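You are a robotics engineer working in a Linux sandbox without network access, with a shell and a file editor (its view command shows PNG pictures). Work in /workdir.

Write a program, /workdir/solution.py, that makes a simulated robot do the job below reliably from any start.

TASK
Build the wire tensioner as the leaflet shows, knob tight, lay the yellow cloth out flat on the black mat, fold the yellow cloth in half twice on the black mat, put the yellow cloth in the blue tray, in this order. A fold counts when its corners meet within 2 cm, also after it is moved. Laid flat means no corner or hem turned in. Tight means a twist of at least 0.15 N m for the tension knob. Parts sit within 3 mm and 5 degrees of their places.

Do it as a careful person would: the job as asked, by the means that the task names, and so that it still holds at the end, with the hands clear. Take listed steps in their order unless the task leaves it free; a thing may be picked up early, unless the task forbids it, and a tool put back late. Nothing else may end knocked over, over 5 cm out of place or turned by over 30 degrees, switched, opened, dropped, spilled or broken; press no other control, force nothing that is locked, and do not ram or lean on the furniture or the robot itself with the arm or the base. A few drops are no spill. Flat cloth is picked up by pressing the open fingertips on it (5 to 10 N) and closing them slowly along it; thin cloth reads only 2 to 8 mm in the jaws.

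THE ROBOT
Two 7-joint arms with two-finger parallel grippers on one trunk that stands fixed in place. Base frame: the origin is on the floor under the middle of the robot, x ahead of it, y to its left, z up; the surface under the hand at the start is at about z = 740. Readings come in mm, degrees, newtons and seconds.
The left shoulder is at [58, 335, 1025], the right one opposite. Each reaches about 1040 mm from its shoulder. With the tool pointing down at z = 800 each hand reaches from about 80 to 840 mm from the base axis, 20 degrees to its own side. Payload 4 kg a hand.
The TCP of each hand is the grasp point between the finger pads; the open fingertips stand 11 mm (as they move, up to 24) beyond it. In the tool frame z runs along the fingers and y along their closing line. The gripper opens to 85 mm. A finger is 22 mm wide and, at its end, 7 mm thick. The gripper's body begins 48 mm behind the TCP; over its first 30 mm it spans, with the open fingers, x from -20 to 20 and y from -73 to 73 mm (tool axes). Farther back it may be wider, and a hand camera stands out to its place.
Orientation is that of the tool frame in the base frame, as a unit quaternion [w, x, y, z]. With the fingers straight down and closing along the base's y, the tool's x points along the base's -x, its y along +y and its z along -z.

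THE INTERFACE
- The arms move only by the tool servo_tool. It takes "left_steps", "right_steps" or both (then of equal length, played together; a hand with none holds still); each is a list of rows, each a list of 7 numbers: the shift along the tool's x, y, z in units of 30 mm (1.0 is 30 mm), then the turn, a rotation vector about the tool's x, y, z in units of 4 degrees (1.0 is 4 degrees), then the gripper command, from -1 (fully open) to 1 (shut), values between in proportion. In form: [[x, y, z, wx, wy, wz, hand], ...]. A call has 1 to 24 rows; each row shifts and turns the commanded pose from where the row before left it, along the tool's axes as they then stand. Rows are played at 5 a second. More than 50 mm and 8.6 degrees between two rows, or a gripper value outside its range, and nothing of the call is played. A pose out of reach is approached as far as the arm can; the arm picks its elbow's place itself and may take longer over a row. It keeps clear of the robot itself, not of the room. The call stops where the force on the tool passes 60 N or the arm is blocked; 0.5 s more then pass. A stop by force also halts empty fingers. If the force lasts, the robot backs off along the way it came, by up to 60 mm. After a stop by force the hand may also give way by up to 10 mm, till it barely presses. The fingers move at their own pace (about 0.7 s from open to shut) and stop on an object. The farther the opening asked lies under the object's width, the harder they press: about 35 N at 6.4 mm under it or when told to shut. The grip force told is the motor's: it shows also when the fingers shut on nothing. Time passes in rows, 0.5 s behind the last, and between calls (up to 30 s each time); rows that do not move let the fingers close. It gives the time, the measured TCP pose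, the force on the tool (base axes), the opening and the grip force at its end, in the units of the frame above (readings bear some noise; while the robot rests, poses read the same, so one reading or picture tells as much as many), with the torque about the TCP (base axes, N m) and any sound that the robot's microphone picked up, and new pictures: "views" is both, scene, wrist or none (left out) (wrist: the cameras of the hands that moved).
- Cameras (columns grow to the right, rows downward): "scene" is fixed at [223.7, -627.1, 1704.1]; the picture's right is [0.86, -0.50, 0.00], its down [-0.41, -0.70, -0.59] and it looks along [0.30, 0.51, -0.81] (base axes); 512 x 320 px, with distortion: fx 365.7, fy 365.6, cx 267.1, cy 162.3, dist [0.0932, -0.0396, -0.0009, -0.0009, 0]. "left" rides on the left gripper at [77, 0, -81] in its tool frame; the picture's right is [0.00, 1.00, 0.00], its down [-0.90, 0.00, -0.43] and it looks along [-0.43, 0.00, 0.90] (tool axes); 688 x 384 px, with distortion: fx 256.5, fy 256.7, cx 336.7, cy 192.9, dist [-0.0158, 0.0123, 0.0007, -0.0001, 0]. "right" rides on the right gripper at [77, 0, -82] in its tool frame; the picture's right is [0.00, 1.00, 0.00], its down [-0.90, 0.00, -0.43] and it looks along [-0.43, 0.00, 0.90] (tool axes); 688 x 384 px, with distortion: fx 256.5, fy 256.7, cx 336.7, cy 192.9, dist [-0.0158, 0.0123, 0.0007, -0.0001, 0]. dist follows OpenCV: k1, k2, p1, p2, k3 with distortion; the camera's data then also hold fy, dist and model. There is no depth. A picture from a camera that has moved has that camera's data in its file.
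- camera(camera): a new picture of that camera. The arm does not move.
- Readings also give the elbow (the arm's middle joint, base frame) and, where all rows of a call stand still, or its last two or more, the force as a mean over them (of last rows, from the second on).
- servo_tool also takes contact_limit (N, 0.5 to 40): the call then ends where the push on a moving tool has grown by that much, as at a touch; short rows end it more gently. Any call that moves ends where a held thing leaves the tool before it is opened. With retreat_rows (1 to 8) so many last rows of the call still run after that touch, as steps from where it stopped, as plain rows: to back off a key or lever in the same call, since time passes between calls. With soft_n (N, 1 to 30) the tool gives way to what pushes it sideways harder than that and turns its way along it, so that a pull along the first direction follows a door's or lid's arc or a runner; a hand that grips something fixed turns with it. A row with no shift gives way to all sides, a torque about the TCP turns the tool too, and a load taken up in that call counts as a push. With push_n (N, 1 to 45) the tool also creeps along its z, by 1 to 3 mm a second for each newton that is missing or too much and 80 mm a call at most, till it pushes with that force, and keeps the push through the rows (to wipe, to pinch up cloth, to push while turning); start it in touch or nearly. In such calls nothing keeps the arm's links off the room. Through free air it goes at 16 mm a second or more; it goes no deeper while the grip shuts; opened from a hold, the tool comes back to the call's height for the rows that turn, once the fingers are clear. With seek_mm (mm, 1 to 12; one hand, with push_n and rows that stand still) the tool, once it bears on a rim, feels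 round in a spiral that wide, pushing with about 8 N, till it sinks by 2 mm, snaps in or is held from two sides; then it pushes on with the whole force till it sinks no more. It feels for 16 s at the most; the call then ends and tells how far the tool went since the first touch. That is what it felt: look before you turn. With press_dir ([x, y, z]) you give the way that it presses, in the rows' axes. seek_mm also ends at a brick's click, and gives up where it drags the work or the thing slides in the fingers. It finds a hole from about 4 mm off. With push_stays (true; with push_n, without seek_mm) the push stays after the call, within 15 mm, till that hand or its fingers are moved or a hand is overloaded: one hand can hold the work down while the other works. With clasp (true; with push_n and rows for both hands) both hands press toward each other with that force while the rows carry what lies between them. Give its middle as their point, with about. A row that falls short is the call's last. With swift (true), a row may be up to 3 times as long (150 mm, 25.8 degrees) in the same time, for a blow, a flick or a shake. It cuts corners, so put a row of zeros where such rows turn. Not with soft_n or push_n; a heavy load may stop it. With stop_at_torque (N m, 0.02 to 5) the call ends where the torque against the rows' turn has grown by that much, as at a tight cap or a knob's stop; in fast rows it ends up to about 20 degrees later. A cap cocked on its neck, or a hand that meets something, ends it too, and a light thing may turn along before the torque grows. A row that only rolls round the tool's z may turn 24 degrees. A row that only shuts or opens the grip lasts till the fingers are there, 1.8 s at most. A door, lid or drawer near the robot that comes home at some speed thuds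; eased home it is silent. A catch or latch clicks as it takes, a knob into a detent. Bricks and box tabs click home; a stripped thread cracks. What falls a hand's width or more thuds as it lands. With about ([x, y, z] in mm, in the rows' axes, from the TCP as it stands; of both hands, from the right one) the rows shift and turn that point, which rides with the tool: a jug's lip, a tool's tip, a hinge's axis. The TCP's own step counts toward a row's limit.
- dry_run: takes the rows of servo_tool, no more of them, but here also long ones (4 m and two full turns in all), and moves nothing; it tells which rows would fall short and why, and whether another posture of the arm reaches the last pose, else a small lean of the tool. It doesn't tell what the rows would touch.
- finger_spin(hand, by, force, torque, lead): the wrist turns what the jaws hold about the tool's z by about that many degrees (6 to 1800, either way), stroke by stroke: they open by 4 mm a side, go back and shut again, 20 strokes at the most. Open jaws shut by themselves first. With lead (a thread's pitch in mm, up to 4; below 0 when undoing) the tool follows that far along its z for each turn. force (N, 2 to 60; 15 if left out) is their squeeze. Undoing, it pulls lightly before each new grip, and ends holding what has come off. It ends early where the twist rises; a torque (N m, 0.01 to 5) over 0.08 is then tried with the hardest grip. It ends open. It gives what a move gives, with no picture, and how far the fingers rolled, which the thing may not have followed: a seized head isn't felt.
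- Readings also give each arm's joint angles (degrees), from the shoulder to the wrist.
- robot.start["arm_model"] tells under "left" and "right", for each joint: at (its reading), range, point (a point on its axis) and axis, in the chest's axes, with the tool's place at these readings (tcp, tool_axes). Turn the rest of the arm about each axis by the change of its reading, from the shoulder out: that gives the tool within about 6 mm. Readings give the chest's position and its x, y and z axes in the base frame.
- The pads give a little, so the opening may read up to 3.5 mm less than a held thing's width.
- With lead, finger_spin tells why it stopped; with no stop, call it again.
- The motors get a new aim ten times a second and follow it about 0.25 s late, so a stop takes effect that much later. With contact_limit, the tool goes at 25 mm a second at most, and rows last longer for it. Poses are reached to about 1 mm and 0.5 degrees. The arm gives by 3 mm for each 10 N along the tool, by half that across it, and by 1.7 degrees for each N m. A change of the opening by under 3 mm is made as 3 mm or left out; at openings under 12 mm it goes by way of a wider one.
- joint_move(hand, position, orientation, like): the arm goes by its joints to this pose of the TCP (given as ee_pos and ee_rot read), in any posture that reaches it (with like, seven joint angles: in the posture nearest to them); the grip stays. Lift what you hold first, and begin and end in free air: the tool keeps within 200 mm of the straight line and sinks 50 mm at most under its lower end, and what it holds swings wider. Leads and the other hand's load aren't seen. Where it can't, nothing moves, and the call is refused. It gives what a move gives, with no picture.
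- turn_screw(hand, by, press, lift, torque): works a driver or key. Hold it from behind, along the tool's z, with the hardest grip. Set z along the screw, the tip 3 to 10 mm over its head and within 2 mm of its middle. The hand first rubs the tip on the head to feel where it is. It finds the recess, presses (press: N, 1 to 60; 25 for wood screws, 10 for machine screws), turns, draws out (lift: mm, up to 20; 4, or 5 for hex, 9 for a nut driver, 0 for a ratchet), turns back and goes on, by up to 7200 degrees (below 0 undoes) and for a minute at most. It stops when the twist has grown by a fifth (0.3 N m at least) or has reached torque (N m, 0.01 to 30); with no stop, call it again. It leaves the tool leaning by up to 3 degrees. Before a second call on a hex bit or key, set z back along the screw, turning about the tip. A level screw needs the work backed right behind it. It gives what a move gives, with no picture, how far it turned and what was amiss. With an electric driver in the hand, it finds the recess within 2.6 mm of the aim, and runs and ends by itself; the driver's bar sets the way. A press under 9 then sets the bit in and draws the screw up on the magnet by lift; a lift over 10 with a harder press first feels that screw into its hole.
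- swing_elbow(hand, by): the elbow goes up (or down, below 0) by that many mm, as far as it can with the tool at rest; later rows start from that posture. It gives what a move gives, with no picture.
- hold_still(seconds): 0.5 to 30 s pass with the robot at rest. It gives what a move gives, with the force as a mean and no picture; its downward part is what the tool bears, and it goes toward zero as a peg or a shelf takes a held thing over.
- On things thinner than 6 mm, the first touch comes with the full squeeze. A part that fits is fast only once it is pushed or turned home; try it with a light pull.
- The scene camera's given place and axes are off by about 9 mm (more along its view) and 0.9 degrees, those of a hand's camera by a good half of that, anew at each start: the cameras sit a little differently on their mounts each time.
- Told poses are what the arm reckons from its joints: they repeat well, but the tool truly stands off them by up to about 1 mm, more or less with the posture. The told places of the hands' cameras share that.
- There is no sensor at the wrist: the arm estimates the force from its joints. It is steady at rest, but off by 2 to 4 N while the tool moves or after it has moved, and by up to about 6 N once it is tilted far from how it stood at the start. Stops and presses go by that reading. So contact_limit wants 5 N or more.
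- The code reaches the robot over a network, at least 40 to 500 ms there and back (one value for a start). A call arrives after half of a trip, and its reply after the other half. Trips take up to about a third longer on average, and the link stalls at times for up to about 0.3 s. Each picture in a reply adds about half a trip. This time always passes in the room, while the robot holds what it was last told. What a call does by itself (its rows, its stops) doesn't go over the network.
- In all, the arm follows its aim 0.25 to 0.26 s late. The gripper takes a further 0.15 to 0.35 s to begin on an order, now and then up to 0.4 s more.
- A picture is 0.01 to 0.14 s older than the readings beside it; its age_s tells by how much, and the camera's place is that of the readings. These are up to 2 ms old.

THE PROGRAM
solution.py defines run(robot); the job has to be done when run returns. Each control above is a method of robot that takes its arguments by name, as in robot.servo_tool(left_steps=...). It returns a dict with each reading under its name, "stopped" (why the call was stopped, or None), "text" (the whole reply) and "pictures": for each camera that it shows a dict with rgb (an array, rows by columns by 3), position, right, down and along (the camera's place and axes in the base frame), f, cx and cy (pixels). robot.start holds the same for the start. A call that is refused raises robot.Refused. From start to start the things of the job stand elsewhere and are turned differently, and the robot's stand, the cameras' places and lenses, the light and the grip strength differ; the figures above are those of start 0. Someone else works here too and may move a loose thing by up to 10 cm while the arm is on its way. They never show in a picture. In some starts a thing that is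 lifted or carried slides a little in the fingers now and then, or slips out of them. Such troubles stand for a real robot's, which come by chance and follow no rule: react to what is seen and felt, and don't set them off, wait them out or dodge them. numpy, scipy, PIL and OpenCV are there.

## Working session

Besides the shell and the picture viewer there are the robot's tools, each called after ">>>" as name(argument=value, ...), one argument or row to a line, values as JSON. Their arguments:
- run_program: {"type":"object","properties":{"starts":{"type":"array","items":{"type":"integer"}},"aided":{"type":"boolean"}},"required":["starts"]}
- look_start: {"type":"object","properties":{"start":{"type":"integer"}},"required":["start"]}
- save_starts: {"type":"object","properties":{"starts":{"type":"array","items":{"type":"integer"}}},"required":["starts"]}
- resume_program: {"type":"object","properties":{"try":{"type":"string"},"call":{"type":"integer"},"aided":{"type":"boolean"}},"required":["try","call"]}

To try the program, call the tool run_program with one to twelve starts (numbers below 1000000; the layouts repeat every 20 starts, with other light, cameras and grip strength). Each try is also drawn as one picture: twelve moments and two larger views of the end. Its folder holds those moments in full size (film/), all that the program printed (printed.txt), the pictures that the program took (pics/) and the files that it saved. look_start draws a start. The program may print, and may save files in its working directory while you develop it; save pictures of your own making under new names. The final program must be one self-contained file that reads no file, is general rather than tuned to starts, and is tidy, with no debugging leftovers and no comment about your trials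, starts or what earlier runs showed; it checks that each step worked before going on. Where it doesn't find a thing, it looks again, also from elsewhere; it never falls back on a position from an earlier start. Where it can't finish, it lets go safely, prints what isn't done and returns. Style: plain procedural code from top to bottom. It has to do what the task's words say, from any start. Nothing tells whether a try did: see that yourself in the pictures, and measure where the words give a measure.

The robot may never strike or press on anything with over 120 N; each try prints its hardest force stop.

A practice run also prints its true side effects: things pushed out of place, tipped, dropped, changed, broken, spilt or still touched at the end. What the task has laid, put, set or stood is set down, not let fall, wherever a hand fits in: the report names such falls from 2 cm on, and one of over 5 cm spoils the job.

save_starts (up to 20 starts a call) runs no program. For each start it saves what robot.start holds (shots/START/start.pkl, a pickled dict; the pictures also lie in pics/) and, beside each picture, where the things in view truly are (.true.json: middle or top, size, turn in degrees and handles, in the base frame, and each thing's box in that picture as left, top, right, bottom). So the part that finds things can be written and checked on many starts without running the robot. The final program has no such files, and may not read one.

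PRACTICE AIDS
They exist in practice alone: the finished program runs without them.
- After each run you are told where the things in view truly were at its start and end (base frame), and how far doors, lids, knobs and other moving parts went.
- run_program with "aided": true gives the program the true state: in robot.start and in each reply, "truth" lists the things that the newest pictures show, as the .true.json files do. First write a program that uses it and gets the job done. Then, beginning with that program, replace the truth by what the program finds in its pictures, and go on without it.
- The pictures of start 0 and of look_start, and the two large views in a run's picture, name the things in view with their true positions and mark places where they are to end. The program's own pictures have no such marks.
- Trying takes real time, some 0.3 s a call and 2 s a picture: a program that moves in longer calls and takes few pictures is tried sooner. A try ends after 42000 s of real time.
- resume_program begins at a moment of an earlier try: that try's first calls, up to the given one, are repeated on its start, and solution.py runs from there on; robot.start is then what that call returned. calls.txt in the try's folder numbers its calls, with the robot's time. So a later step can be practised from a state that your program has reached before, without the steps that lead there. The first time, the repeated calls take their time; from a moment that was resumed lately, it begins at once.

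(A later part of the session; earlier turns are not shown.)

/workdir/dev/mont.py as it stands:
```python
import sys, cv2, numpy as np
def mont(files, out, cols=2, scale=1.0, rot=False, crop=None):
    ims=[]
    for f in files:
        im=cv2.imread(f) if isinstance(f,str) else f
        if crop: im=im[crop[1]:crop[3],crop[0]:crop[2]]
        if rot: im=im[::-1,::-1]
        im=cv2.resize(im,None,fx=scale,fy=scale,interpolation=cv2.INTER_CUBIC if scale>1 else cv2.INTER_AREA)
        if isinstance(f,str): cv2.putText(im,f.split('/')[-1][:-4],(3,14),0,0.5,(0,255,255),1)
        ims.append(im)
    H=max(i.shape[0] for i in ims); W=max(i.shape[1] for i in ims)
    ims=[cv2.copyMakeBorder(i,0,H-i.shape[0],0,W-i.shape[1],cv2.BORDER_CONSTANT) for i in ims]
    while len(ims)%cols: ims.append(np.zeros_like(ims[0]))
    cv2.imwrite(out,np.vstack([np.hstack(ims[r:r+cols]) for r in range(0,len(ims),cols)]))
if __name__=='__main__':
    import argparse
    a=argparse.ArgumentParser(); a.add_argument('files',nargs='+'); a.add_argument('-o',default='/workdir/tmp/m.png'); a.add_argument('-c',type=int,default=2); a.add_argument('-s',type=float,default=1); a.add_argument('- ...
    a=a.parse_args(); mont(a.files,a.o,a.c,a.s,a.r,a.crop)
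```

```bash
cd /workdir/dev; cat p7*.py; cat cl.py; cat dbg.py
```

```text
# ---------------------------------------------------------------- folding the cloth

STRIP_TURN, SHEAR = 10.0, -5.0
FACE_LEAN = 44.0
LAND, PAT = (34, 34), 14
LIFT = {2: {"inset": 12, "depth": 22, "height": 105, "shift": 23, "top": 105, "entry": 28, "under": 24, "along": 22},
        4: {"inset": 48, "depth": 42, "height": 68, "shift": 24, "top": 82, "entry": 46, "under": 37, "along": 28}}


def press_on(hand, spot, yaw, lean=(0.0, 0.0)):
    """Put the shut fingers lightly on a spot of the cloth."""
    arm[hand]["grip"] = 1.0
    if travel(hand, tip_pose(hand, spot, 40, yaw, lean=lean), over_stud(), step=48):
        lower(hand, tip_pose(hand, spot, 0, yaw, lean=lean), 5, 7)


def slide_off(hands, way):
    """Open the tilted jaws, the lower fingers staying where they are, and draw them back from the cloth."""
    steps = {}
    for hand in hands:
        upward = float(np.sign(axes_of(arm[hand]["pose"])[:2, 1] @ -way))
        rows = [(upward * 4, 0, 10), (upward * 4, 0, 18), (upward * 4, 0, 26)] + [(0, 0, 26)] * 2 + [(0, -8, 26)] * 8
        steps[hand + "_steps"] = [[0.0, y / 30, z / 30, 0.0, 0.0, 0.0, grip_for(gap)] for y, z, gap in rows]
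        arm[hand]["grip"] = grip_for(26)
    note(bot.servo_tool(**steps))


def corners_to_fold(outline):
    """The flat cloth's corners, named as they will lie once its long sides run from right to left."""
    return np.roll(corners_of(outline), int(full_sides(outline)[0] == LONG_SIDE), 0)


def shear_of(corners):
    """How far the far hem lies to the left of the near one."""
    return (corners[1:3].mean(0) - corners[[0, 3]].mean(0)) @ unit(corners[2:].sum(0) - corners[:2].sum(0))


def square_up(outline):
    """Stretch the flat cloth along a diagonal till it has the slight shear with which its layers will meet. Returns its outline."""
    spring = 4.0
    for _ in range(5):
        corners = corners_to_fold(outline)
        excess = shear_of(corners) - SHEAR
        log("shear", round(shear_of(corners), 1), round(spring, 1), round(tshear(), 1), *flatness())
        if abs(excess) < 2.5:
            break
        ends = sorted(corners[[3, 1]] if excess > 0 else corners[[2, 0]], key=lambda end: -end[1])
        outward = unit(ends[0] - ends[1])
        press_and_draw({hand: end - 20 * SIDE[hand] * outward for hand, end in zip(HANDS, ends)},
                       {hand: (0.375 * abs(excess) + spring) * SIDE[hand] * outward for hand in HANDS})
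        outline = look_at_mat()
        tlog("VIEW")
        if outline is None:
            break
        spring = np.clip(spring + 0.3 * np.sign(excess) * (shear_of(corners_to_fold(outline)) - SHEAR), 1, 14)
    return outline


def first_fold(outline):
    """Pinch up the middles of the short hems and trail the doubled cloth down, its crease toward the robot."""
    corners = corners_to_fold(outline)
    middles = {"left": corners[2:].mean(0), "right": corners[:2].mean(0)}
    across = unit(middles["left"] - middles["right"])
    along = heading(bearing(across) - 90)
    pinches = {hand: dict(pinch_from(middle - 10 * SIDE[hand] * across - PINCH_GAP / 2 * along, along, 0.5),
                          yaw=90 * SIDE[hand] + bearing(along)) for hand, middle in middles.items()}
    if not pinch_up(pinches):
        return False
    _, half, _, yaws = held_pair()
    way, hanging, (mat_x, mat_y) = heading(180 + STRIP_TURN), SHORT_SIDE / 2 - 17, world["mat"]["middle"]
    right_end = min(max(mat_y - 190, world["foot"]["middle"][1] + 120), mat_y + 185 - LONG_SIDE)
    end = np.array([max(440, mat_x - 140), right_end + LONG_SIDE / 2])
    stations = [pair_poses(end - back * way, half + 4, STRIP_TURN, height, yaws, height < 50, lean_toward(way, -tilt))
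                for back, height, tilt in ((hanging + 30, hanging - 12, 12), (65, 45, 25), (30, 16, 25), (0, 5, 25))]
    if not lift_pair(end - (hanging + 100) * way, STRIP_TURN, hanging + 18, 4):
        return False
    tsee("hang")
    if not carry(stations, 22):
        return False
    slide_off(HANDS, way)
    return True


def free_corner(hand, near, outward):
    """Look from outside at this hand's end of the folded cloth. Returns its far corner, or None."""
    arm[hand]["grip"] = -1.0
    travel(hand, viewing_pose(near + 110 * outward, world["table"] + 270, bearing(outward), 45), over_stud(), step=48, within=15)
    outline = cloth_in([shoot(hand)], near, 150)
    if outline is None:
        return None
    return outline[np.argmax(outline @ (outward + heading(bearing(outward) - 90 * SIDE[hand])))]


def slide_to_corner(hand, corner, top, far, layers):
    """Put the open jaws over the hem that rises from a corner to its top, slide down it and shut them near the corner.

    Returns whether they hold so many layers."""
    inward, yaw = heading(bearing(far) - 90 * SIDE[hand]), bearing(far) + 180 * SIDE[hand]
    foot = with_z(corner, world["mat_z"] + 3)
    hem, fingers = unit(top - foot), unit([*inward, -1 / np.tan(np.radians(FACE_LEAN))])
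    closing = unit(np.cross(hem, fingers))
    axes = np.column_stack([np.cross(closing, fingers), closing, fingers])
    spot, lean = corner - LIFT[layers]["along"] * far + LIFT[layers]["under"] * inward, lean_toward(inward, FACE_LEAN)

    def on_hem(gap, depth=LIFT[layers]["entry"]):
        return pose_from(foot + 53 / hem[2] * hem - 12 * SIDE[hand] * closing + (depth - tip_reach(gap)) * fingers, axes, yaw)

    def at_corner(gap):
        return finger_pose(spot, 8, gap, yaw, lean, -inward)

    arm[hand]["grip"] = grip_for(70)
    if not (go(hand, on_hem(70, -65), on_hem(70, -30)) and go(hand, on_hem(70), step=8)):
        log("under missed", on_hem(70), arm[hand]["pose"], arm[hand]["joints"])
        return False
    tlayers("under", hand)
    work_jaws(hand, on_hem, [70, 60, 50, 40, 30, 30])
    if not go(hand, at_corner(30), step=6):
        log("slide missed", at_corner(30), arm[hand]["pose"], arm[hand]["joints"])
        return False
    tlayers("slid", hand)
    work_jaws(hand, at_corner, [30, 20, 10, 0, 0, 0])
    tlayers("shut", hand)
    return 1.2 * layers - 0.85 < arm[hand]["gap"] < 12


def take_corner(hand, free, creased, layers):
    """Raise the end of the first crease with the other hand, so that this one can take the free corner by its faces.

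    Returns whether it holds all the layers there. If not, both hands have let go."""
    other, far, lift = HANDS[hand == "left"], unit(free - creased), LIFT[layers]
    inward, yaw = heading(bearing(far) - 90 * SIDE[hand]), bearing(far) - 90 * SIDE[hand]
    spot, shift = creased + lift["inset"] * inward + lift["depth"] * far, lift["shift"] * far + 22 * inward
    raised = tip_pose(other, spot + shift, lift["height"], yaw, lean=lean_toward(far, 22) + lean_toward(inward, -20))
    if layers > 2:
        press_on(hand, free - 24 * far + 24 * inward, yaw + 270 * SIDE[hand], lean_toward(inward, 30))
        tlayers("clamp", hand)
    else:
        park(hand)
    held = take_folded_edge(other, spot, far, yaw, lift["depth"] + 22, layers)
    if layers > 2:
        tlayers("clamped", hand)
        go(hand, at_height(hand, arm[hand]["pose"][2] + 50))
    if held and carry([{other: raised}], 12) and arm[other]["gap"] > layers - 0.7:
        corner = free_corner(hand, free - 30 * far - 20 * inward, -inward)
        tlayers("raised", None)
        if corner is not None and distance(corner, free) < 80:
            top = with_z(creased + shift + lift["depth"] * far, world["mat_z"] + lift["top"])
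            if slide_to_corner(hand, corner, top, far, layers):
                return True
            slide_off([hand], -inward)
            park(hand)
    if held:
        go(other, tip_pose(other, spot - 0.5 * lift["depth"] * far, 12, yaw), step=12)
    set_jaws({other: 44})
    return False


def corner_below(near, far, way):
    """The lower layers' far corner, as the left camera sees it past the fingers that hold the upper ones."""
    yellow, _, places = yellow_in(shoot("left"), near, 50, world["mat_z"] + 2)
    points = places[largest(opened(yellow, 1) & ((places - fingertips("left")) @ way > 15) & (within_rectangle(places, world["mat"]) > -8))]
    log("below", near, len(points) and points[np.argmax(points @ (far + way))])
    return points[np.argmax(points @ (far + way))] if len(points) > 100 else near


def second_fold(outline):
    """Turn the left half of the doubled cloth over onto the right half, corner on corner. Returns whether it got there."""
    corners = corners_of(outline)
    if not take_corner("left", corners[2], corners[3], 2):
        return False
    corner, far, span = corners[1], unit(corners[1] - corners[0]), distance(*corners[1:3]) - 40
    way, yaw = heading(bearing(far) - 90), bearing(far) + 180

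    def over(back, height, lean):
        return tip_pose("left", corner - LAND[0] * far - (LAND[1] + back) * way, height, yaw, lean=lean_toward(way, lean))

    def both_over(back, height, lean, apart):
        return {"left": over(back, height, lean),
                "right": tip_pose("right", corner - (LAND[0] + apart) * far - (LAND[1] + back - 5) * way, height + 5 + 0.5 * lean,
                                  yaw - 270, lean=lean_toward(way, -20) + lean_toward(far, 9 + 0.3 * lean))}

    arc = ((0.85, 65, 25, 85), (0.68, 88, 15, 85), (0.42, 100, 5, 88), (0.22, 65, 0, 94), (0.08, 28, 0, 104))
    if not carry([both_over(share * span, *rest_of_it) for share, *rest_of_it in arc], 15, ["left"]):
        return False
    corner = corner_below(corner, far, way)
    carry([both_over(0.08 * span, *arc[-1][1:])], 8, ["left"])
    tlayers("both", "right")
    set_jaws({"right": 35})
    go("right", at_height("right", arm["right"]["pose"][2] + 60))
    park("right")
    corner = corner_below(corner, far, way)
    tlayers("over", None)
    landed = over(0, 9, -12)
    if not carry([{"left": over(5, 20, -8)}, {"left": landed}], 10):
        return False
    place, lean = fingertips("left"), landed[4:]
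    tlayers("lean", "left")
    work_jaws("left", lambda gap: finger_pose(place, 0.2 * gap, gap, yaw, lean, -way), [0, 10, 20, 30, 30])
    tlayers("opened", "left")
    go("left", *(finger_pose(place + on * way, height, 30, yaw, lean, -way) for on, height in ((20, 27), (25, 70))), step=10)
    return True


def is_folded(outline, sides, play):
    """Whether the outline is a rectangle of this depth and width, so that no layer stands out from the others."""
    if outline is None:
        return False
    excess = sides_of(outline) - np.tile(sides, 2)
    log("folded?", excess, round(area_of(outline) / np.prod(sides), 3), round(deepest_dent(outline), 1), corners_show(outline, 9))
    return np.all(np.abs(excess) < np.tile(play, 2)) and abs(area_of(outline) / np.prod(sides) - 1) < 0.14


def is_strip(outline):
    return is_folded(outline, (150, 340), (12, 18))


def is_packet(outline):
    return is_folded(outline, (150, 166), (22, 24))


# ---------------------------------------------------------------- putting the cloth in the tray

TRAY_SIDES, TRAY_RIM = np.array([220.0, 240.0]), 25.0


def tray_in(picture, centre, half):
    """The blue tray's rim in this picture, or None."""
    rgb, valid, origin = top_view(picture, centre, half, world["table"] + TRAY_RIM, 2.0)
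    red, _, blue = np.moveaxis(np.log(blur(rgb, 0.8) + 4), -1, 0)
    wooden = valid & (red - blue > 0.2)
    if not wooden.any():
        return None
    labels, count = ndimage.label(closed(opened(valid & (blue - red > np.median((blue - red)[wooden]) + 0.78), 1), 5))
    for label in range(1, count + 1):
        tray = rectangle_of(labels == label, origin, 2.0)
        if np.abs(np.sort(tray["sides"]) - TRAY_SIDES).max() < 25:
            return tray
    return None


def find_tray():
    """Look over the table for the blue tray, and then at it from straight above. Returns it and that picture."""
    arm["left"]["grip"] = -1.0
    for spot in ((-70, 370), (60, 480), (-140, 500), (60, 280), (0, 600)):
        xy = world["mat"]["middle"] + spot
        for _ in range(3):
            travel("left", viewing_pose(xy, world["table"] + 400, 90, 20), over_stud(), step=48, within=15)
            picture = shoot("left")
            tray = tray_in(picture, xy, 360)
            log("tray", tray)
            if tray is None:
                break
            if distance(tray["middle"], xy) < 50:
                return tray, picture
            xy = tray["middle"]
    raise Trouble("the blue tray was not found")


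def put_in_tray(outline):
    """Let the folded cloth hang from its four corners and trail it down across the tray's floor. Returns whether it got there."""
    corners = corners_of(outline)
    if not take_corner("right", corners[1], corners[0], 4):
        return False
    set_jaws({"left": 40})
    go("left", at_height("left", arm["left"]["pose"][2] + 60))
    tray, _ = find_tray()
    go("left", pose_at((320, tray["middle"][1] + 230), 1090, 90), step=48, within=15)
    start, diagonal, far = fingertips("right"), unit(corners[3] - corners[1]), bearing(corners[1] - corners[0])
    way, yaw, inward = heading(tray["yaw"] - 58), tray["yaw"] - 195, heading(tray["yaw"] + 75)
    end = tray["middle"] + 56 * heading(tray["yaw"] - 45)
    lifting = [tip_pose("right", start + on * diagonal, height, far - 180, lean=lean_toward(heading(far + 90), 42))
               for on, height in ((10, 50), (60, 150), (110, 235))]
    laying = [tip_pose("right", end - back * way, height, yaw, lean=lean_toward(inward, lean))
              for back, height, lean in ((160, 235, 55), (140, 172, 52), (70, 88, 46), (20, 30, 40), (0, 4, 37))]
    if not (carry([{"right": pose} for pose in lifting], 15) and carry([{"right": pose} for pose in laying], 20)):
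        return False
    tlayers("laid", "right")
    work_jaws("right", lambda gap: finger_pose(end, 0, gap, yaw, laying[-1][4:], -inward), [0, 8, 16, 24, 24])
    tlayers("opened", "right")
    drawn = arm["right"]["pose"] + [*(60 * heading(tray["yaw"] - 42)), 3, 0, 0, 0]
    go("right", drawn, step=6)
    tlayers("off", "right")
    park("right")
    return True


def pat_corners(outline):
    """Press the folded cloth's four corners down on each other with the shut fingers."""
    corners = corners_of(outline)
    spot = corners[1] + PAT * unit(corners[3] - corners[1])
    arm["left"]["grip"] = 1.0
    yaw = bearing(corners[1] - corners[0]) + 135
    if travel("left", tip_pose("left", spot, 45, yaw), over_stud(), step=48):
        lower("left", tip_pose("left", spot, 3, yaw), 4, 7)
        go("left", tip_pose("left", spot, 45, yaw), step=10)
def variant(robot):
    return int(abs(robot.start["left_ee_pos"][0] * 10 + robot.start["right_ee_pos"][1] * 10))
def tlog(tag):
    c = tcloth()
    if c: log(tag, c[0].round().astype(int).tolist(), c[1], c[2], [round(arm[h]["gap"], 1) for h in HANDS])
def apart():
    c = tcloth()[0]; d = lambda i, j: round(float(np.linalg.norm(c[i] - c[j])))
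    return {"03": d(0, 3), "12": d(1, 2), "01": d(0, 1), "max": max(d(i, j) for i in range(4) for j in range(i))}
def tsee(tag, cam="right"):
    truth_of(bot.camera(camera=cam)); tlog(tag)
def flatness():
    c, share, top = tcloth(); s = np.linalg.norm(np.roll(c, -1, 0) - c, axis=1)
    return "open %.2f top %.0f short" % (share, top - 742), (np.array([300, 340, 300, 340]) - s).round().astype(int).tolist()
def both(tag):
    for hand in HANDS: shoot(hand, tag)
def tshear():
    c = tcloth()[0][:, :2]; q = c - c.mean(0); c = c[[int(np.argmax(q @ k)) for k in ((-1, -1), (1, -1), (1, 1), (-1, 1))]]
    return shear_of(np.roll(c, int(distance(c[0], c[1]) > distance(c[1], c[2])), 0))
def closeups(hand, corner, out, tag, views=((20, 150, 10, 0), (25, 140, 0, 180), (95, 210, 50, -25))):
    arm[hand]["grip"] = -1.0
    for n, (off, h, back, turn) in enumerate(views):
        yaw = wrist_yaws(hand, corner, out + turn, 360.0)
        if not yaw: continue
        pose = viewing_pose(corner + off * heading(out + turn * (abs(turn) < 90)), world["table"] + h, yaw[0], back)
        if not reaches(hand, pose) or room_for_hand(pose[:2], pose[3], 85, [], foot_obstacles()[1]) < 8: continue
        travel(hand, pose, over_stud(), step=48, within=15); shoot(hand, tag + "_c%d" % n)
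def peek(tag, outline):
    if outline is None: return log(tag, None)
    if tag == "FOLD1": name_layers(outline)
    DBG["holder"] = "left" if tag == "FOLD1" else "right"
    tlayers(tag, None); c = corners_of(outline)
    if tag == "FOLD1" and area_of(outline) < 0.62 * 340 * 300 and area_of(outline) > 0.42 * 340 * 300:
        park("left"); closeups("right", c[1], bearing(c[1] - c[0]) - 45, tag, ((20, 150, 10, 0),)); park("right")
        closeups("left", c[2], bearing(c[2] - c[3]) + 45, tag, ((20, 150, 10, 0),))
    if tag in ("FOLD2", "TRAY") and 0.2 < area_of(outline) / 340 / 300 < 0.34:
        hand = "right" if tag == "FOLD2" else "left"
        park(HANDS[hand == "left"]); closeups(hand, c[1], bearing(c[1] - c[3]), tag); park(hand)
def truly_met():
    return apart()["max"] <= 20
def tlayers(tag, cam):
    if cam: shoot(cam, tag)
    if not tcloth(): return
    c = tcloth()[0]
    if "order" not in DBG: return tlog(tag)
    c = c[DBG["order"]]; far = heading(DBG["far"]); R = np.array([[*far, 0], [far[1], -far[0], 0], [0, 0, 1]]); f = lambda v: (v @ R.T).round().astype(int).tolist()
    h = DBG.get("holder", "left"); tip = arm[h]["pose"][:3] + 24.3 * axes_of(arm[h]["pose"])[:, 2]
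    log(tag, c[0].round().astype(int).tolist(), f(c[1:] - c[0]), "tip", f(c[2:] - tip), "max", apart()["max"], "open", tcloth()[1], "top", tcloth()[2], "gap", [round(arm[h]["gap"], 1) for h in HANDS])
def name_layers(outline):
    c = tcloth()[0]; o = np.argsort(c[:, 1]); a, b = sorted(o[:2], key=lambda i: c[i, 2])
    near = lambda i: min(o[2:], key=lambda j: (abs(i - j) == 2))
    DBG["order"] = [a, b, near(b), near(a)]; k = corners_of(outline); DBG["far"] = bearing(k[1] - k[0]); DBG["holder"] = "left"
def tear(tag, k, end, outward, missing):
    if not tcloth(): return log(tag, k, round(missing, 1))
    t = tcloth()[0]; j = int(np.argmin([distance(end, q) for q in t]))
    if j % 2 or missing > 5: log(tag, k, "own", j, "missing %.1f in %.0f z %.0f" % (missing, (end - t[j, :2]) @ outward, t[j, 2] - 743))


# ---------------------------------------------------------------- dev only
import pickle, time
np.set_printoptions(precision=1, suppress=True, linewidth=200)
DBG = {"n": 0, "truth": {}, "t0": time.time(), "time": 0}
_note = note
def note(reply):
    DBG["time"] = reply.get("time_s", DBG["time"]); DBG["reply"] = reply
    odd = [k + ":" + str(v) for k, v in reply.items() if "sound" in k or "hear" in k]
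    if reply.get("stopped") and "torque grew" not in reply["stopped"] and "force on the tool changed" not in reply["stopped"]: odd.append(reply["stopped"])
    if odd: log("!!", *odd)
    return _note(reply)
def truth_of(reply):
    t = reply.get("truth") or []
    if isinstance(t, dict): t = t["things"]
    T = {}
    for x in t: T.setdefault(x["name"], []).append(x)
    DBG["truth"].update(T)
    return T
_shoot = shoot
class _Tap:
    def __init__(s, r): s.r = r; s.Refused = r.Refused; s.start = r.start
    def __getattr__(s, k): return getattr(s.r, k)
    def camera(s, camera):
        DBG["cam"] = s.r.camera(camera=camera); return DBG["cam"]
def begin(robot):
    global bot
    bot = _Tap(robot); note(robot.start)
    if "left" in robot.start.get("pictures", {}) and "right" in robot.start["pictures"]: note_cameras(robot.start)
def shoot(hand, tag=""):
    picture = _shoot(hand); reply = DBG["cam"]
    import inspect
    DBG["n"] += 1
    name = "s%03d_%s_%s" % (DBG["n"], hand[0], tag or inspect.stack()[1].function)
    T = truth_of(reply)
    meta = {k: v for k, v in picture.items() if k != "rgb"}
    pickle.dump({"pic": meta, "truth": T, "arm": arm, "world": world, "time": DBG["time"]}, open(name + ".pkl", "wb"))
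    cv2.imwrite(name + ".png", picture["rgb"][..., ::-1])
    return picture
def log(*a):
    with open("log.txt", "a") as f: print("[%.0f|%.0f|s%d]" % (DBG["time"], time.time() - DBG["t0"], DBG["n"]), *a, file=f)
def tcloth():
    c = DBG["truth"].get("yellow cloth", [None])[0]
    return c and (np.array(c["own_corners"]), c["lies_open"], c["top_z"])
```

```bash
cd /workdir; ls | head -30; ls runs 2>/dev/null | tail -30; cat dev/lg.sh; grep -c "enter" $(find . -name log.txt | sort) | grep -v ":0" | wc -l; grep -B3 -A3 "seek" $(find . -name log.txt | sort | grep -E "0(2[0-9]|3[0-9]|76)") | cut -c1-200 | tail -90
```

```text
__pycache__
dev
pics
runs
shots
solution.py
start0
tmp
060_start62
061_start62
062_start62
063_start62
064_start62
065_start62
066_start62
067_start62
068_start62
069_start62
070_start62
071_start62
072_start62
073_start62
074_start62
075_start62
076_start64
076_start65
076_start66
076_start67
076_start68
076_start69
076_start70
076_start71
076_start72
076_start73
076_start74
076_start75
077_start70
078_start70
#!/bin/bash
sed 's/np.float64//g; s/np.True_/T/g; s/array//g; s/\(\.[0-9][0-9]\)[0-9]*/\1/g; s/the force on the tool changed.*got/TOUCH/; s/  */ /g' /workdir/runs/$1/log.txt | cut -c1-${2:-400}
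40
./runs/076_start65/log.txt-[124|99|s27] in hand [ 0.7  0.  15.7] [-2.5 -0.   0. ] 1.1236302 29.2
./runs/076_start65/log.txt-[131|107|s27] enter True 2.79232089567083 [ 0.9 -0.3  1.6]
./runs/076_start65/log.txt-[136|112|s27] !! stopped in row 5 (right hand): it sank and bears again, or is held from two sides; the commanded pose is now the measured one
./runs/076_start65/log.txt:[136|112|s27] seek 8.29959311627421
./runs/076_start65/log.txt-[137|114|s27] down True 8.496011910791712 73.0 [-0.4 -0.6 -0.9]
./runs/076_start65/log.txt-[139|117|s28] stud [ 416.4 -390.2] [ 415.9 -390.2  762.2] 0.777510404586792 [ 415.8 -390.1  843.2] 0.9093999862670898 0.0
./runs/076_start65/log.txt-[139|117|s28] in hand [ 0.7  0.  15.7] [-2.9  0.6 -0. ] 0.92052925 32.9
--
./runs/076_start69/log.txt-[110|93|s27] in hand [ 1.4  0.  15. ] [-0.2 -0.5 -0. ] 1.1001625 28.7
./runs/076_start69/log.txt-[114|98|s27] enter True 1.9317811690407274 [-1.3 -1.3  1.3]
./runs/076_start69/log.txt-[118|104|s27] !! stopped in row 5 (right hand): it sank and bears again, or is held from two sides; the commanded pose is now the measured one
./runs/076_start69/log.txt:[118|104|s27] seek 23.92731624971319
./runs/076_start69/log.txt-[121|109|s27] down False 70.33469879862858 73.0 [ 1.4 -1.3  0.4]
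./runs/076_start69/log.txt-[122|110|s27] opened 0.03
./runs/076_start69/log.txt-[124|112|s28] rim felt pad [0.1 0.7 0. ] 0.7529839873313904
--
./runs/076_start69/log.txt-[204|199|s44] in hand [-0.9  0.   3.5] [-0.2 -0.5  0. ] 1.1548915 20.0
./runs/076_start69/log.txt-[209|207|s44] enter True 1.9596904933758763 [-1.5 -1.1  0.5]
./runs/076_start69/log.txt-[215|226|s44] !! stopped in row 5 (right hand): it sank and bears again, or is held from two sides; the commanded pose is now the measured one
./runs/076_start69/log.txt:[215|226|s44] seek 45.678602706823334
./runs/076_start69/log.txt-[216|229|s44] down False 45.576056128765664 45.0 [-1.6 -1.8  6.4]
./runs/076_start69/log.txt-[218|232|s44] opened 0.02
./runs/076_start69/log.txt-[219|234|s45] rim buffer sleeve [0.2 0.2 0. ] 0.6869604587554932
--
./runs/076_start69/log.txt-[262|283|s54] in hand [ 1.3 -0.   9.1] [ 0.3 -0.7 -0. ] 1.2189475 32.8
./runs/076_start69/log.txt-[267|289|s54] enter True 0.1578107816280324 [-1.   0.7  1. ]
./runs/076_start69/log.txt-[273|313|s54] !! stopped in row 5 (right hand): it sank and bears again, or is held from two sides; the commanded pose is now the measured one
./runs/076_start69/log.txt:[273|313|s54] seek 6.7930726312131835
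./runs/076_start69/log.txt-[274|317|s54] down False 6.79526490361 6.6 [-2.1 -0.5  2.4]
./runs/076_start69/log.txt-[279|337|s54] stroke False 174 174 [ 307.4 -328.5  860.9] [2.1 4.5 9.4] 0.14
./runs/076_start69/log.txt-[280|341|s54] opened 0.1
--
./runs/076_start71/log.txt-[287|259|s52] in hand [ 0.4 -0.   9.8] [-1.5 -0.   0. ] 1.1650226 33.7
./runs/076_start71/log.txt-[295|269|s52] enter True -0.09579828900934083 [-1.6 -0.4  0.6]
./runs/076_start71/log.txt-[301|287|s52] !! stopped in row 5 (right hand): it sank and bears again, or is held from two sides; the commanded pose is now the measured one
./runs/076_start71/log.txt:[301|287|s52] seek 6.615334876605641
./runs/076_start71/log.txt-[302|291|s52] down False 6.602484447222576 6.6 [-2.1  1.   3.7]
./runs/076_start71/log.txt-[309|318|s52] stroke False 240 240 [ 377.4 -188.   861.6] [-2.3  0.5  9.8] 0.01
./runs/076_start71/log.txt-[310|323|s52] opened 0.02
--
./runs/076_start72/log.txt-[240|203|s44] in hand [0.8 0.  4.1] [-0.5  0.1  0. ] 1.2588749 20.8
./runs/076_start72/log.txt-[245|210|s44] enter True 1.6991745287734759 [-0.2 -0.9 -1.9]
./runs/076_start72/log.txt-[252|227|s44] !! stopped in row 5 (right hand): it sank and bears again, or is held from two sides; the commanded pose is now the measured one
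./runs/076_start72/log.txt:[252|227|s44] seek 45.39958324129444
./runs/076_start72/log.txt-[252|231|s44] down False 45.396918252624914 45.0 [-0.8 -2.7  2.8]
./runs/076_start72/log.txt-[254|234|s44] opened 0.15
./runs/076_start72/log.txt-[256|236|s45] rim buffer sleeve [-0.4  0.7  0. ] 0.7636407017707825
--
./runs/076_start73/log.txt-[146|124|s33] in hand [ 0.1 -0.  15.8] [-1.1 -0.1  0. ] 1.2130294 33.2
./runs/076_start73/log.txt-[152|131|s33] enter True 1.7006999410230996 [0.4 2.  0.9]
./runs/076_start73/log.txt-[162|144|s33] !! stopped in row 5 (right hand): it sank and bears again, or is held from two sides; the commanded pose is now the measured one
./runs/076_start73/log.txt:[162|144|s33] seek 73.40118269186404
./runs/076_start73/log.txt-[162|145|s33] down False 72.20011250135008 73.0 [-0.4 -0.1 -0.8]
./runs/076_start73/log.txt-[164|146|s33] opened 0.02
./runs/076_start73/log.txt-[166|147|s34] rim felt pad [-0.1 -0.4  0. ] 0.8704819679260254
--
./runs/076_start73/log.txt-[283|247|s63] in hand [ 0.4 -0.  16.2] [-2.2 -0.2  0. ] 1.1807859 32.8
./runs/076_start73/log.txt-[287|252|s63] enter True 1.8021477912371822 [ 0.6 -0.5  0.7]
./runs/076_start73/log.txt-[293|263|s63] !! stopped in row 5 (right hand): it sank and bears again, or is held from two sides; the commanded pose is now the measured one
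./runs/076_start73/log.txt:[293|263|s63] seek 63.40366741075066
./runs/076_start73/log.txt-[294|265|s63] down False 63.40080842793033 63.0 [1.1 1.  3.6]
./runs/076_start73/log.txt-[295|267|s63] opened -0.1
./runs/076_start73/log.txt-[297|268|s64] rim felt pad [-0.1  0.4  0. ] 0.8417004942893982
--
./runs/076_start73/log.txt-[385|370|s83] in hand [ 1.1 -0.   9.7] [-1.5 -0.4  0. ] 1.2303638 34.0
./runs/076_start73/log.txt-[389|378|s83] enter True -0.10055599806592852 [0.  0.  0.4]
./runs/076_start73/log.txt-[394|395|s83] !! stopped in row 5 (right hand): it sank and bears again, or is held from two sides; the commanded pose is now the measured one
./runs/076_start73/log.txt:[394|395|s83] seek 6.399442556874597
./runs/076_start73/log.txt-[395|398|s83] down False 6.404578065396091 6.6 [-0.6  1.1  4. ]
./runs/076_start73/log.txt-[401|423|s83] stroke False 225 225 [ 551.4 -275.9  860.9] [-3.5  2.9 10.8] -0.03
./runs/076_start73/log.txt-[403|427|s83] opened -0.04
--
./runs/076_start74/log.txt-[201|179|s42] in hand [-0.  -0.   3.1] [-0.7  0.   0. ] 1.2384874 20.8
./runs/076_start74/log.txt-[208|188|s42] enter True 1.49798018386619 [-0.2  0.8  0.8]
./runs/076_start74/log.txt-[213|205|s42] !! stopped in row 5 (right hand): it sank and bears again, or is held from two sides; the commanded pose is now the measured one
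./runs/076_start74/log.txt:[213|205|s42] seek 45.499167576088894
./runs/076_start74/log.txt-[214|208|s42] down False 45.40375415062533 45.0 [0.1 0.7 1.8]
./runs/076_start74/log.txt-[215|212|s42] opened 0.04
./runs/076_start74/log.txt-[217|213|s43] rim buffer sleeve [0.9 0.2 0. ] 0.7286418676376343
```

```bash
cd /workdir; grep -h -E "enter" runs/076*/log.txt | wc -l; grep -h -E "seek [-0-9]" runs/076*/log.txt | wc -l; dev/lg.sh 076_start65 170 | tail -32; echo; dev/lg.sh 076_start75 170 | tail -40
```

```text
76
10
[167|146|s31] down False 70.89 73.0 [ 0.1 -0.2 4.3]
[168|148|s31] opened 0.31
[171|150|s32] rim felt pad [ 2.5 -0.6 0. ] 0.43
[172|151|s33] rim felt pad [ 2.5 -0.5 0. ] 0.44
[178|155|s35] rim felt pad [-0.6 0.3 0. ] 0.95
[182|157|s35] gripped felt pad 29.7 6.2 [-0.4 0.1 1.3 0. -0. -0.2] [ 0.3 -0.5 4. ]
[186|161|s36] stud [ 416.5 -390.3] [ 416.3 -390.2 762.2] 0.75 [ 416.1 -390.2 843.2] 0.92 0.0
[186|161|s36] in hand [ 0.3 0. 16.3] [-2. 0.4 -0. ] 1.11 29.7
[191|166|s37] in place 3035 0
[191|166|s37] in hand [ 0.3 0. 16.3] [-2. 0.4 0. ] 1.12 29.7
[199|173|s37] enter False 7.80 [ 0.7 -0.9 1. ]
[203|180|s37] down True 47.69 73.0 [ 1.8 -0.8 2.6]
[205|184|s38] stud [ 416.5 -390.5] [ 416.3 -390.3 762.2] 0.78 [ 416. -390.4 843.2] 0.92 0.0
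[205|184|s38] in hand [ 0.3 0. 16.3] [-7.1 0.4 -0. ] 1.38 34.0
[207|186|s39] in place 3095 0
[207|186|s39] in hand [ 0.3 0. 16.3] [-7.6 0.4 0. ] 1.33 34.0
[214|192|s39] enter True 4.36 [ 1.7 -0.3 0.2]
[215|193|s39] down True 6.06 73.0 [ 0.8 -0.6 0.5]
[218|196|s40] stud [ 416.2 -390.4] [ 416. -390.3 762.2] 0.75 [ 415.8 -390.2 843.2] 0.93 0.0
[218|196|s40] in hand [ 0.3 0. 16.3] [-2.9 1.1 -0. ] 0.63 34.0
[221|199|s41] in place 3216 0
[221|199|s41] in hand [ 0.3 0. 16.3] [-2.3 1.5 0. ] 0.62 34.0
[228|206|s41] enter False 7.69 [ 3.8 -0.7 0.8]
[231|209|s41] down True 13.10 73.0 [1. 0.2 1.5]
[234|213|s42] stud [ 415.1 -390.1] [ 414.9 -390.1 762.2] 0.77 [ 414.7 -390. 843.2] 0.92 0.0
[234|213|s42] in hand [ 0.3 0. 16.3] [-2.4 1. 0. ] 0.55 34.0
[235|215|s43] in place 3228 0
[235|215|s43] in hand [ 0.3 0. 16.3] [-2.4 1. 0. ] 0.54 34.0
[241|219|s43] enter False 6.80 [ 2.3 -0.5 1.4]
[244|223|s43] down True 14.60 73.0 [ 0.7 -0.1 0.3]
[245|224|s43] TROUBLE the felt pad does not go down the stud
[251|227|s43] DONE ['build the tensioner', 'lay the cloth out flat', 'fold the cloth twice', 'put the cloth in the tray']

[174|157|s37] enter False 8.26 [ 2.2 0. -0.8]
[177|164|s37] down False 53.56 53.0 [ 1.4 -0.2 3.7]
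[178|168|s37] opened 0.32
[181|170|s38] rim pressure disc [-0.8 -0.4 0. ] 0.84
[186|173|s40] rim buffer sleeve [-0.1 -0.1 0. ] 0.89
[190|175|s40] gripped buffer sleeve 20.8 14.3 [-0.1 0.3 0.2 -0. 0.3 0.2] [3.3 1.1 0.7]
[195|180|s41] stud [ 311.4 -271.8] [ 311. -274.7 763. ] 0.64 [ 310.7 -273. 844. ] 0.84 2.0
[195|180|s41] in hand [-0.3 -0. 4.1] [ 0.7 -0.3 0. ] 1.16 20.4
[197|183|s42] in place 4174 0
[197|183|s42] in hand [-0.3 -0. 4.1] [ 0.7 -0.3 -0. ] 1.17 20.0
[203|190|s42] enter False 7.07 [ 1.8 -1.6 2.5]
[206|199|s42] down False 45.25 45.0 [1.1 0.4 8.4]
[207|203|s42] opened 0.35
[210|205|s43] rim buffer sleeve [ 0.1 -0.3 0. ] 0.80
[215|209|s45] rim thrust collar [0.1 0.3 0. ] 0.86
[219|211|s45] gripped thrust collar 25.6 37.7 [ 0.5 -0.5 0.1 0.1 -0.2 -0.2] [ 3.3 -0.2 1.1]
[224|216|s46] stud [ 312. -272.3] [ 311. -274.7 762.9] 0.63 [ 311.3 -273.6 843.9] 0.89 2.0
[224|216|s46] in hand [-0.1 -0. 16.8] [ 0.8 -0.7 0. ] 1.07 25.6
[227|219|s47] in place 4250 0
[227|219|s47] in hand [-0.1 -0. 16.8] [ 0.8 -0.7 -0. ] 1.11 25.6
[230|224|s47] enter False 8.64 [ 1.9 0.4 -0.4]
[232|229|s47] down False 23.14 23.0 [ 2.2 -1.5 1. ]
[233|232|s47] opened 0.1
[235|234|s48] rim thrust collar [ 0.2 -0.2 0. ] 0.74
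[240|238|s50] rim tension knob [0.2 0.3 0. ] 0.74
[244|240|s50] gripped tension knob 32.5 38.0 [ 0.1 0.3 -0.2 -0.2 -0.1 0.1] [2.5 0.9 0.2]
[249|246|s51] stud [ 311.3 -272.2] [ 310.5 -274. 763. ] 0.72 [ 310.6 -273.4 844. ] 0.84 2.0
[249|246|s51] in hand [-0.2 -0. 8.9] [-2.7 -0.1 0. ] 1.20 32.5
[251|249|s52] in place 4138 0
[251|249|s52] in hand [-0.2 -0. 8.9] [-2.7 -0.1 0. ] 1.16 32.5
[258|256|s52] enter True 3.56 [2.7 0.9 0.4]
[259|260|s52] down True 3.54 6.6 [ 0.3 -0.4 1.9]
[269|294|s52] stroke False 209 209 [ 311.7 -271.6 865.3] [ 4.1 0. 11.8] 0.0
[271|298|s52] opened 0.05
[273|300|s53] rim tension knob [ 2.5 -1.2 0. ] 0.47
[279|304|s54] rim tension knob [2.5 0.9 0. ] 0.32
[288|314|s58] search [] {'middle': ([ 314.8, -270.4]), 'sides': ([101.1, 81.6]), 'yaw': 112.96} 1465
[313|334|s66] search [] {'middle': ([ 313.3, -270.4]), 'sides': ([101.3, 81.1]), 'yaw': 112.98} 2037
[313|334|s66] TROUBLE the tension knob could not be found and picked up
[318|337|s66] DONE ['build the tensioner', 'lay the cloth out flat', 'fold the cloth twice', 'put the cloth in the tray']
```

```bash
cd /workdir/dev; cat ih.py; cat off.py; cat ed.py; cat st.py
```

```text
exec(open('/workdir/dev/off.py').read())
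L=[]
def log(*a): L.append(a)
for run in sorted(glob.glob('/workdir/runs/'+sys.argv[1]+'*')):
    run=os.path.basename(run); out=[]
    for f in sorted(glob.glob(f'/workdir/runs/{run}/s*bring_over*.png')):
        p=load(f,True); A=axes_of(p['pose']); tcp=p['pose'][:3]
        c=[(np.linalg.norm(np.array(x['centre'])-tcp),k,x) for k in PARTS for x in p['truth'].get(k,[])]
        if not c: continue
        d,k,x=min(c,key=lambda t:t[0])
        if d>35: continue
        true=A.T@(np.array(x['centre'])-tcp); h=PARTS[k]['height']
        held=np.array([0,0,tip_reach(2*PARTS[k]['radius']-2)+1.5-h]); held_as_seen(p,k,held); s=L[-1][2]
        ft=p['truth'].get('tensioner foot',[{'centre':world['stud']}])[0]['centre']; e=A.T@(world['stud']-ft); out.append('%s %.1f/%.1f z%.0f T%d e%.1f'%(k[:3],true[0],s[0],true[2]-h/2-held[2],x['tilt'],e[0]))
    print(run[-2:],arm['right']['mount'].round(1),' | '.join(out[:9]))
# offline helpers: exec(open('/workdir/dev/off.py').read())
import glob, pickle, os, sys, time
sys.path.insert(0,'/workdir/dev')
for _f in sorted(glob.glob('/workdir/dev/p[0-9]*.py')): exec(compile(open(_f).read(),_f,'exec'))
from mont import mont
np.set_printoptions(precision=2, suppress=True, linewidth=200)
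def log(*a): print(*a)
def load(f, state=False):
    f=f[:-4]; d=pickle.load(open(f+'.pkl','rb')); p=d['pic']; p['rgb']=np.ascontiguousarray(cv2.imread(f+'.png')[...,::-1]); p['truth']=d['truth']; p['file']=f
    if state: arm.update(d['arm']); world.update(d['world'])
    return p
def pics(run, pat, state=False): return [load(f,state) for f in sorted(glob.glob(f'/workdir/runs/{run}/s[0-9]*{pat}*.png'))]
def bgr(a): return np.ascontiguousarray(np.clip(a,0,255).astype(np.uint8)[...,::-1])
import json
def start_pic(i,h='right'):
    s=pickle.load(open(f'/workdir/shots/{i}/start.pkl','rb')); p=dict(s['pictures'][h]); p.update(hand=h,gap=85.,file=f'shots/{i}')
    T={}
    for x in json.load(open(f'/workdir/shots/{i}/pics/000_{h}.true.json'))['things']: T.setdefault(x['name'],[]).append(x)
    p['truth']=T; return p
def calib(r):
    for h in HANDS: arm[h]['mount']=np.zeros(6)
    world['mat']=find_mat(pics(r,'wide'))
    for h in HANDS: arm[h]['mount']=fit_mount(pics(r,h[0]+'_cal')+pics(r,h[0]+'_wide'))[0]
def fused(P, z=742.5, half=290, scale=1.0):
    c=world['mat']['middle']; out=0; tot=0
    for p in P:
        rgb,v,o=top_view(p,c,half,z,scale); g=o+scale*np.moveaxis(np.indices(v.shape),0,-1)
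        w=v*np.exp(-np.linalg.norm(g-p['position'][:2],axis=-1)/3).astype(np.float64); out=out+rgb*w[...,None]; tot=tot+w
    im=bgr(out/(tot[...,None]+1e-300))
    T=[p['truth']['yellow cloth'][0] for p in P if 'yellow cloth' in p['truth']]
    if T:
        for i,k in enumerate(T[-1]['own_corners']):
            q=((np.array(k[:2])-o)/scale)[::-1].round().astype(int); cv2.circle(im,tuple(map(int,q)),4,(255,0,255),1); cv2.putText(im,str(i),(int(q[0])+5,int(q[1])),0,0.45,(255,255,0),1)
        cv2.putText(im,P[0]['file'].split('runs/')[1][:16]+' %.2f'%T[-1]['lies_open'],(3,14),0,0.5,(0,255,255),1)
    return im,o
def sub(f,a,b):
    s=open(f).read(); assert s.count(a)==1,(f,a,s.count(a)); open(f,'w').write(s.replace(a,b))
def between(f,a,b,new):
    s=open(f).read(); i=s.index(a); j=s.index(b,i) if b else len(s); open(f,'w').write(s[:i]+new+s[j:])
# st.py RUN sNNN [RUN sNNN ...]: states for resume_program, chosen by the robot's time
import sys,glob,pickle,base64
S={}
for run,s in zip(sys.argv[1::2],sys.argv[2::2]):
    f=glob.glob(f'/workdir/runs/{run}/{s}*.pkl')[0]; d=pickle.load(open(f,'rb'))
    S[d['time']]=(d['arm'],d['world'])
    L=[l.split() for l in open(f'/workdir/runs/{run}/calls.txt') if l[0].isdigit()]
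    print(run,d['time'],[l[:3] for l in L if abs(float(l[1])-d['time'])<0.7])
open('/workdir/dev/state.py','w').write('''
def restore(robot):
    import base64
    begin(robot); S = pickle.loads(base64.b64decode(%r))
    t = rest()["time_s"]; a, w = S[min(S, key=lambda k: 0.2 * abs(k - t) + miss("left", S[k][0]["left"]["pose"]))]
    for h in HANDS: arm[h].update(a[h])
    world.update(w); rest()
'''%base64.b64encode(pickle.dumps(S)))
```

```bash
cd /workdir/dev; python3 ih.py 076 2>&1 | cut -c1-330; for s in 64 65 66 67 68 69 70 71 72 73 74 75; do echo -n "$s: "; grep "in hand" ../runs/076_start$s/log.txt | awk 'NR%2==1' | sed 's/.*in hand//; s/\[//g; s/\]//g' | awk '{printf "%s/%s ", $1, $4}'; echo; done
```

```text
64 [-0.2  0.  10.  -0.2 -0.  -0.4] pre -0.8/0.0 z-0 T1 e0.6 | fel -0.4/0.0 z-0 T1 e1.1 | fel -0.7/1.4 z1 T1 e1.3 | fel -0.9/1.1 z1 T1 e0.9 | fel -1.0/1.4 z1 T2 e1.3 | fel -1.1/1.1 z2 T1 e1.1
65 [ 1.2 -4.  10.5 -0.2  0.1  0.3] pre -1.5/-2.4 z-0 T1 e0.6 | fel -0.3/-1.0 z-0 T0 e0.7 | fel -0.9/-1.5 z-1 T9 e-0.1 | fel -0.8/-5.6 z-2 T13 e0.2 | fel -0.9/-0.4 z1 T0 e-0.1 | fel -1.3/-6.1 z-3 T5 e0.3 | fel -0.1/-0.8 z-5 T20 e0.0 | fel 0.0/-4.5 z-6 T19 e-0.3
66 [ 1.6  3.  13.3 -0.6 -0.1 -0.1] pre 1.0/1.0 z-0 T0 e-0.0
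67 [ 1.1  2.1 -1.7  0.4  0.3 -0.1] pre 0.7/1.1 z0 T0 e-0.9 | fel 0.2/0.7 z-0 T0 e-0.4 | fel 0.3/0.7 z1 T0 e-1.1 | pre 0.8/0.7 z-0 T0 e-1.0 | buf 1.5/-0.0 z-0 T2 e-2.3 | thr 2.1/1.8 z-0 T1 e-2.6 | ten 0.4/0.0 z0 T1 e-2.2
68 [-1.1  1.5 -3.7 -0.5  0.8 -0.5] pre 0.5/1.1 z1 T0 e-1.2 | fel -0.4/-0.7 z-0 T3 e-0.8 | fel -0.3/0.4 z1 T0 e-0.8 | pre 1.2/1.3 z1 T0 e-0.1 | buf 0.4/1.1 z1 T1 e-0.1 | thr 1.4/1.0 z0 T0 e0.7 | ten 2.6/2.2 z1 T0 e0.8
69 [-2.7  1.6  2.8  0.4  0.9 -0.4] pre -1.1/-0.2 z-0 T1 e0.4 | fel 1.0/1.4 z-1 T1 e0.4 | fel 0.0/0.3 z-0 T1 e0.5 | fel 0.0/0.2 z-1 T1 e-0.0 | pre 1.2/0.9 z-1 T1 e0.2 | buf -0.8/-1.1 z-1 T2 e0.6 | thr -1.0/-0.9 z-2 T1 e0.5 | ten 1.3/1.4 z-1 T0 e0.8
70 [ 2.1 -1.1  3.2 -0.  -0.1 -0.2] pre -0.2/0.1 z-1 T1 e-0.2 | fel -0.1/0.1 z-0 T2 e-0.2 | fel 0.1/0.2 z0 T1 e-0.5 | pre 0.1/0.1 z0 T2 e-0.3 | buf 0.7/0.6 z-0 T2 e-0.9 | thr -0.3/0.1 z-0 T1 e-1.1 | ten -0.7/-0.3 z0 T1 e-0.3
71 [-2.  -1.1  1.7  0.2  0.4  0.2] pre 0.4/0.0 z-0 T2 e-1.0 | fel 0.5/0.5 z1 T1 e-0.4 | fel 0.5/0.5 z-0 T3 e-1.0 | pre 0.1/0.5 z1 T2 e0.7 | buf 0.9/-0.0 z-1 T3 e0.4 | thr 0.6/1.0 z0 T2 e0.6 | ten -0.0/0.0 z1 T2 e0.1
72 [ 0.4  3.3  7.  -0.3 -0.1  0.3] pre -1.9/-1.0 z-1 T0 e0.5 | fel -0.5/0.1 z0 T0 e0.1 | fel 0.3/1.1 z0 T0 e0.3 | pre 0.0/1.1 z-0 T0 e0.8 | pre 0.7/1.1 z-0 T0 e0.3 | buf -0.4/0.6 z0 T0 e0.9 | thr 0.3/1.7 z-0 T0 e0.8 | ten -1.4/-1.0 z-1 T0 e1.2 | ten -1.2/-1.0 z-0 T0 e0.8
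73 [-0.1  0.1 -8.9 -0.2 -0.2  0.6] pre 0.5/0.7 z1 T0 e1.0 | fel -0.3/-0.4 z1 T0 e0.9 | fel -0.4/-0.4 z0 T0 e-0.2 | fel -1.0/-0.4 z0 T0 e0.1 | fel -1.2/-0.4 z1 T0 e-0.6 | pre -0.7/0.0 z0 T0 e0.2 | buf -1.0/-1.1 z-0 T1 e0.2 | thr -0.9/-0.7 z-0 T0 e1.3 | ten -0.1/0.3 z1 T0 e1.4
74 [ 1.6  0.4  8.7  0.2  0.3 -0.1] pre -0.2/-1.1 z-1 T0 e0.2 | fel 0.4/0.3 z0 T0 e0.2 | fel -0.1/-0.4 z-1 T1 e0.5 | pre -0.8/-0.7 z-1 T0 e-0.3 | buf -1.6/-1.8 z-1 T1 e-0.5 | thr -0.3/0.0 z-0 T0 e0.5 | ten -0.1/-1.1 z-1 T0 e0.4
75 [-1.5  7.2 -1.1  0.1  0.  -0.8] pre 0.9/1.1 z0 T1 e-0.8 | fel 1.3/1.8 z1 T1 e-1.3 | fel -0.3/0.7 z1 T2 e-0.0 | pre 0.8/0.7 z0 T2 e-0.3 | buf 0.8/0.7 z0 T1 e-0.9 | thr 0.2/0.7 z0 T1 e-1.3 | ten 0.7/-3.2 z-3 T1 e-0.5
64: 0.4/-0.3 0.2/-0.7 0.2/0. 0.2/0. 
65: -1.2/-2. 0.7/-2.5 0.7/-2.9 0.7/-4. 0.3/-2. 0.3/-7.1 0.3/-2.9 0.3/-2.4 
66: 0.2/0.5 
67: 0.5/0.4 0.3/0. 0.1/0. 0.3/0.7 0.3/0. 1.4/0.4 0./-0.7 
68: -0.6/1.1 -0.6/0. -0.3/0.4 0.3/0.8 0.3/-0.3 0.9/0. 1.5/0.4 
69: -0.6/0. 1.4/-0.2 0.5/-0.4 0.5/-0.7 0.7/0.5 -0.9/0. -0.6/0.5 1.3/0.3 
70: -0.3/0.1 0.5/-0.4 0.4/0.1 0.1/-0.4 0.5/0. -0.2/0.1 0.2/-0.9 
71: 0.2/0. 0.6/-0.5 0.5/0. -0.3/0.5 0.2/0. -0.3/1. 0.4/-1. 
72: -0.9/0.6 -0.3/0.1 0.5/0.1 0.7/0.6 0.7/0.6 0.8/-0.5 1.2/0.1 -0.5/-0.5 -0.5/-0.5 
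73: 0.6/-0.7 0.1/-0.9 0.1/-1.5 0.4/-1.5 0.4/-2.2 0.4/-0.7 0.4/-1.4 -0.4/-1. 1.1/-1.5 
74: -0.6/-0.4 0.5/-0.4 0.1/-0.4 -0./-0.4 -0./-0.7 -0./-0.4 0.2/-1.4 
75: -0./1.1 0.6/0.7 -0.2/0.2 0./0.7 -0.3/0.7 -0.1/0.8 -0.2/-2.7 
```

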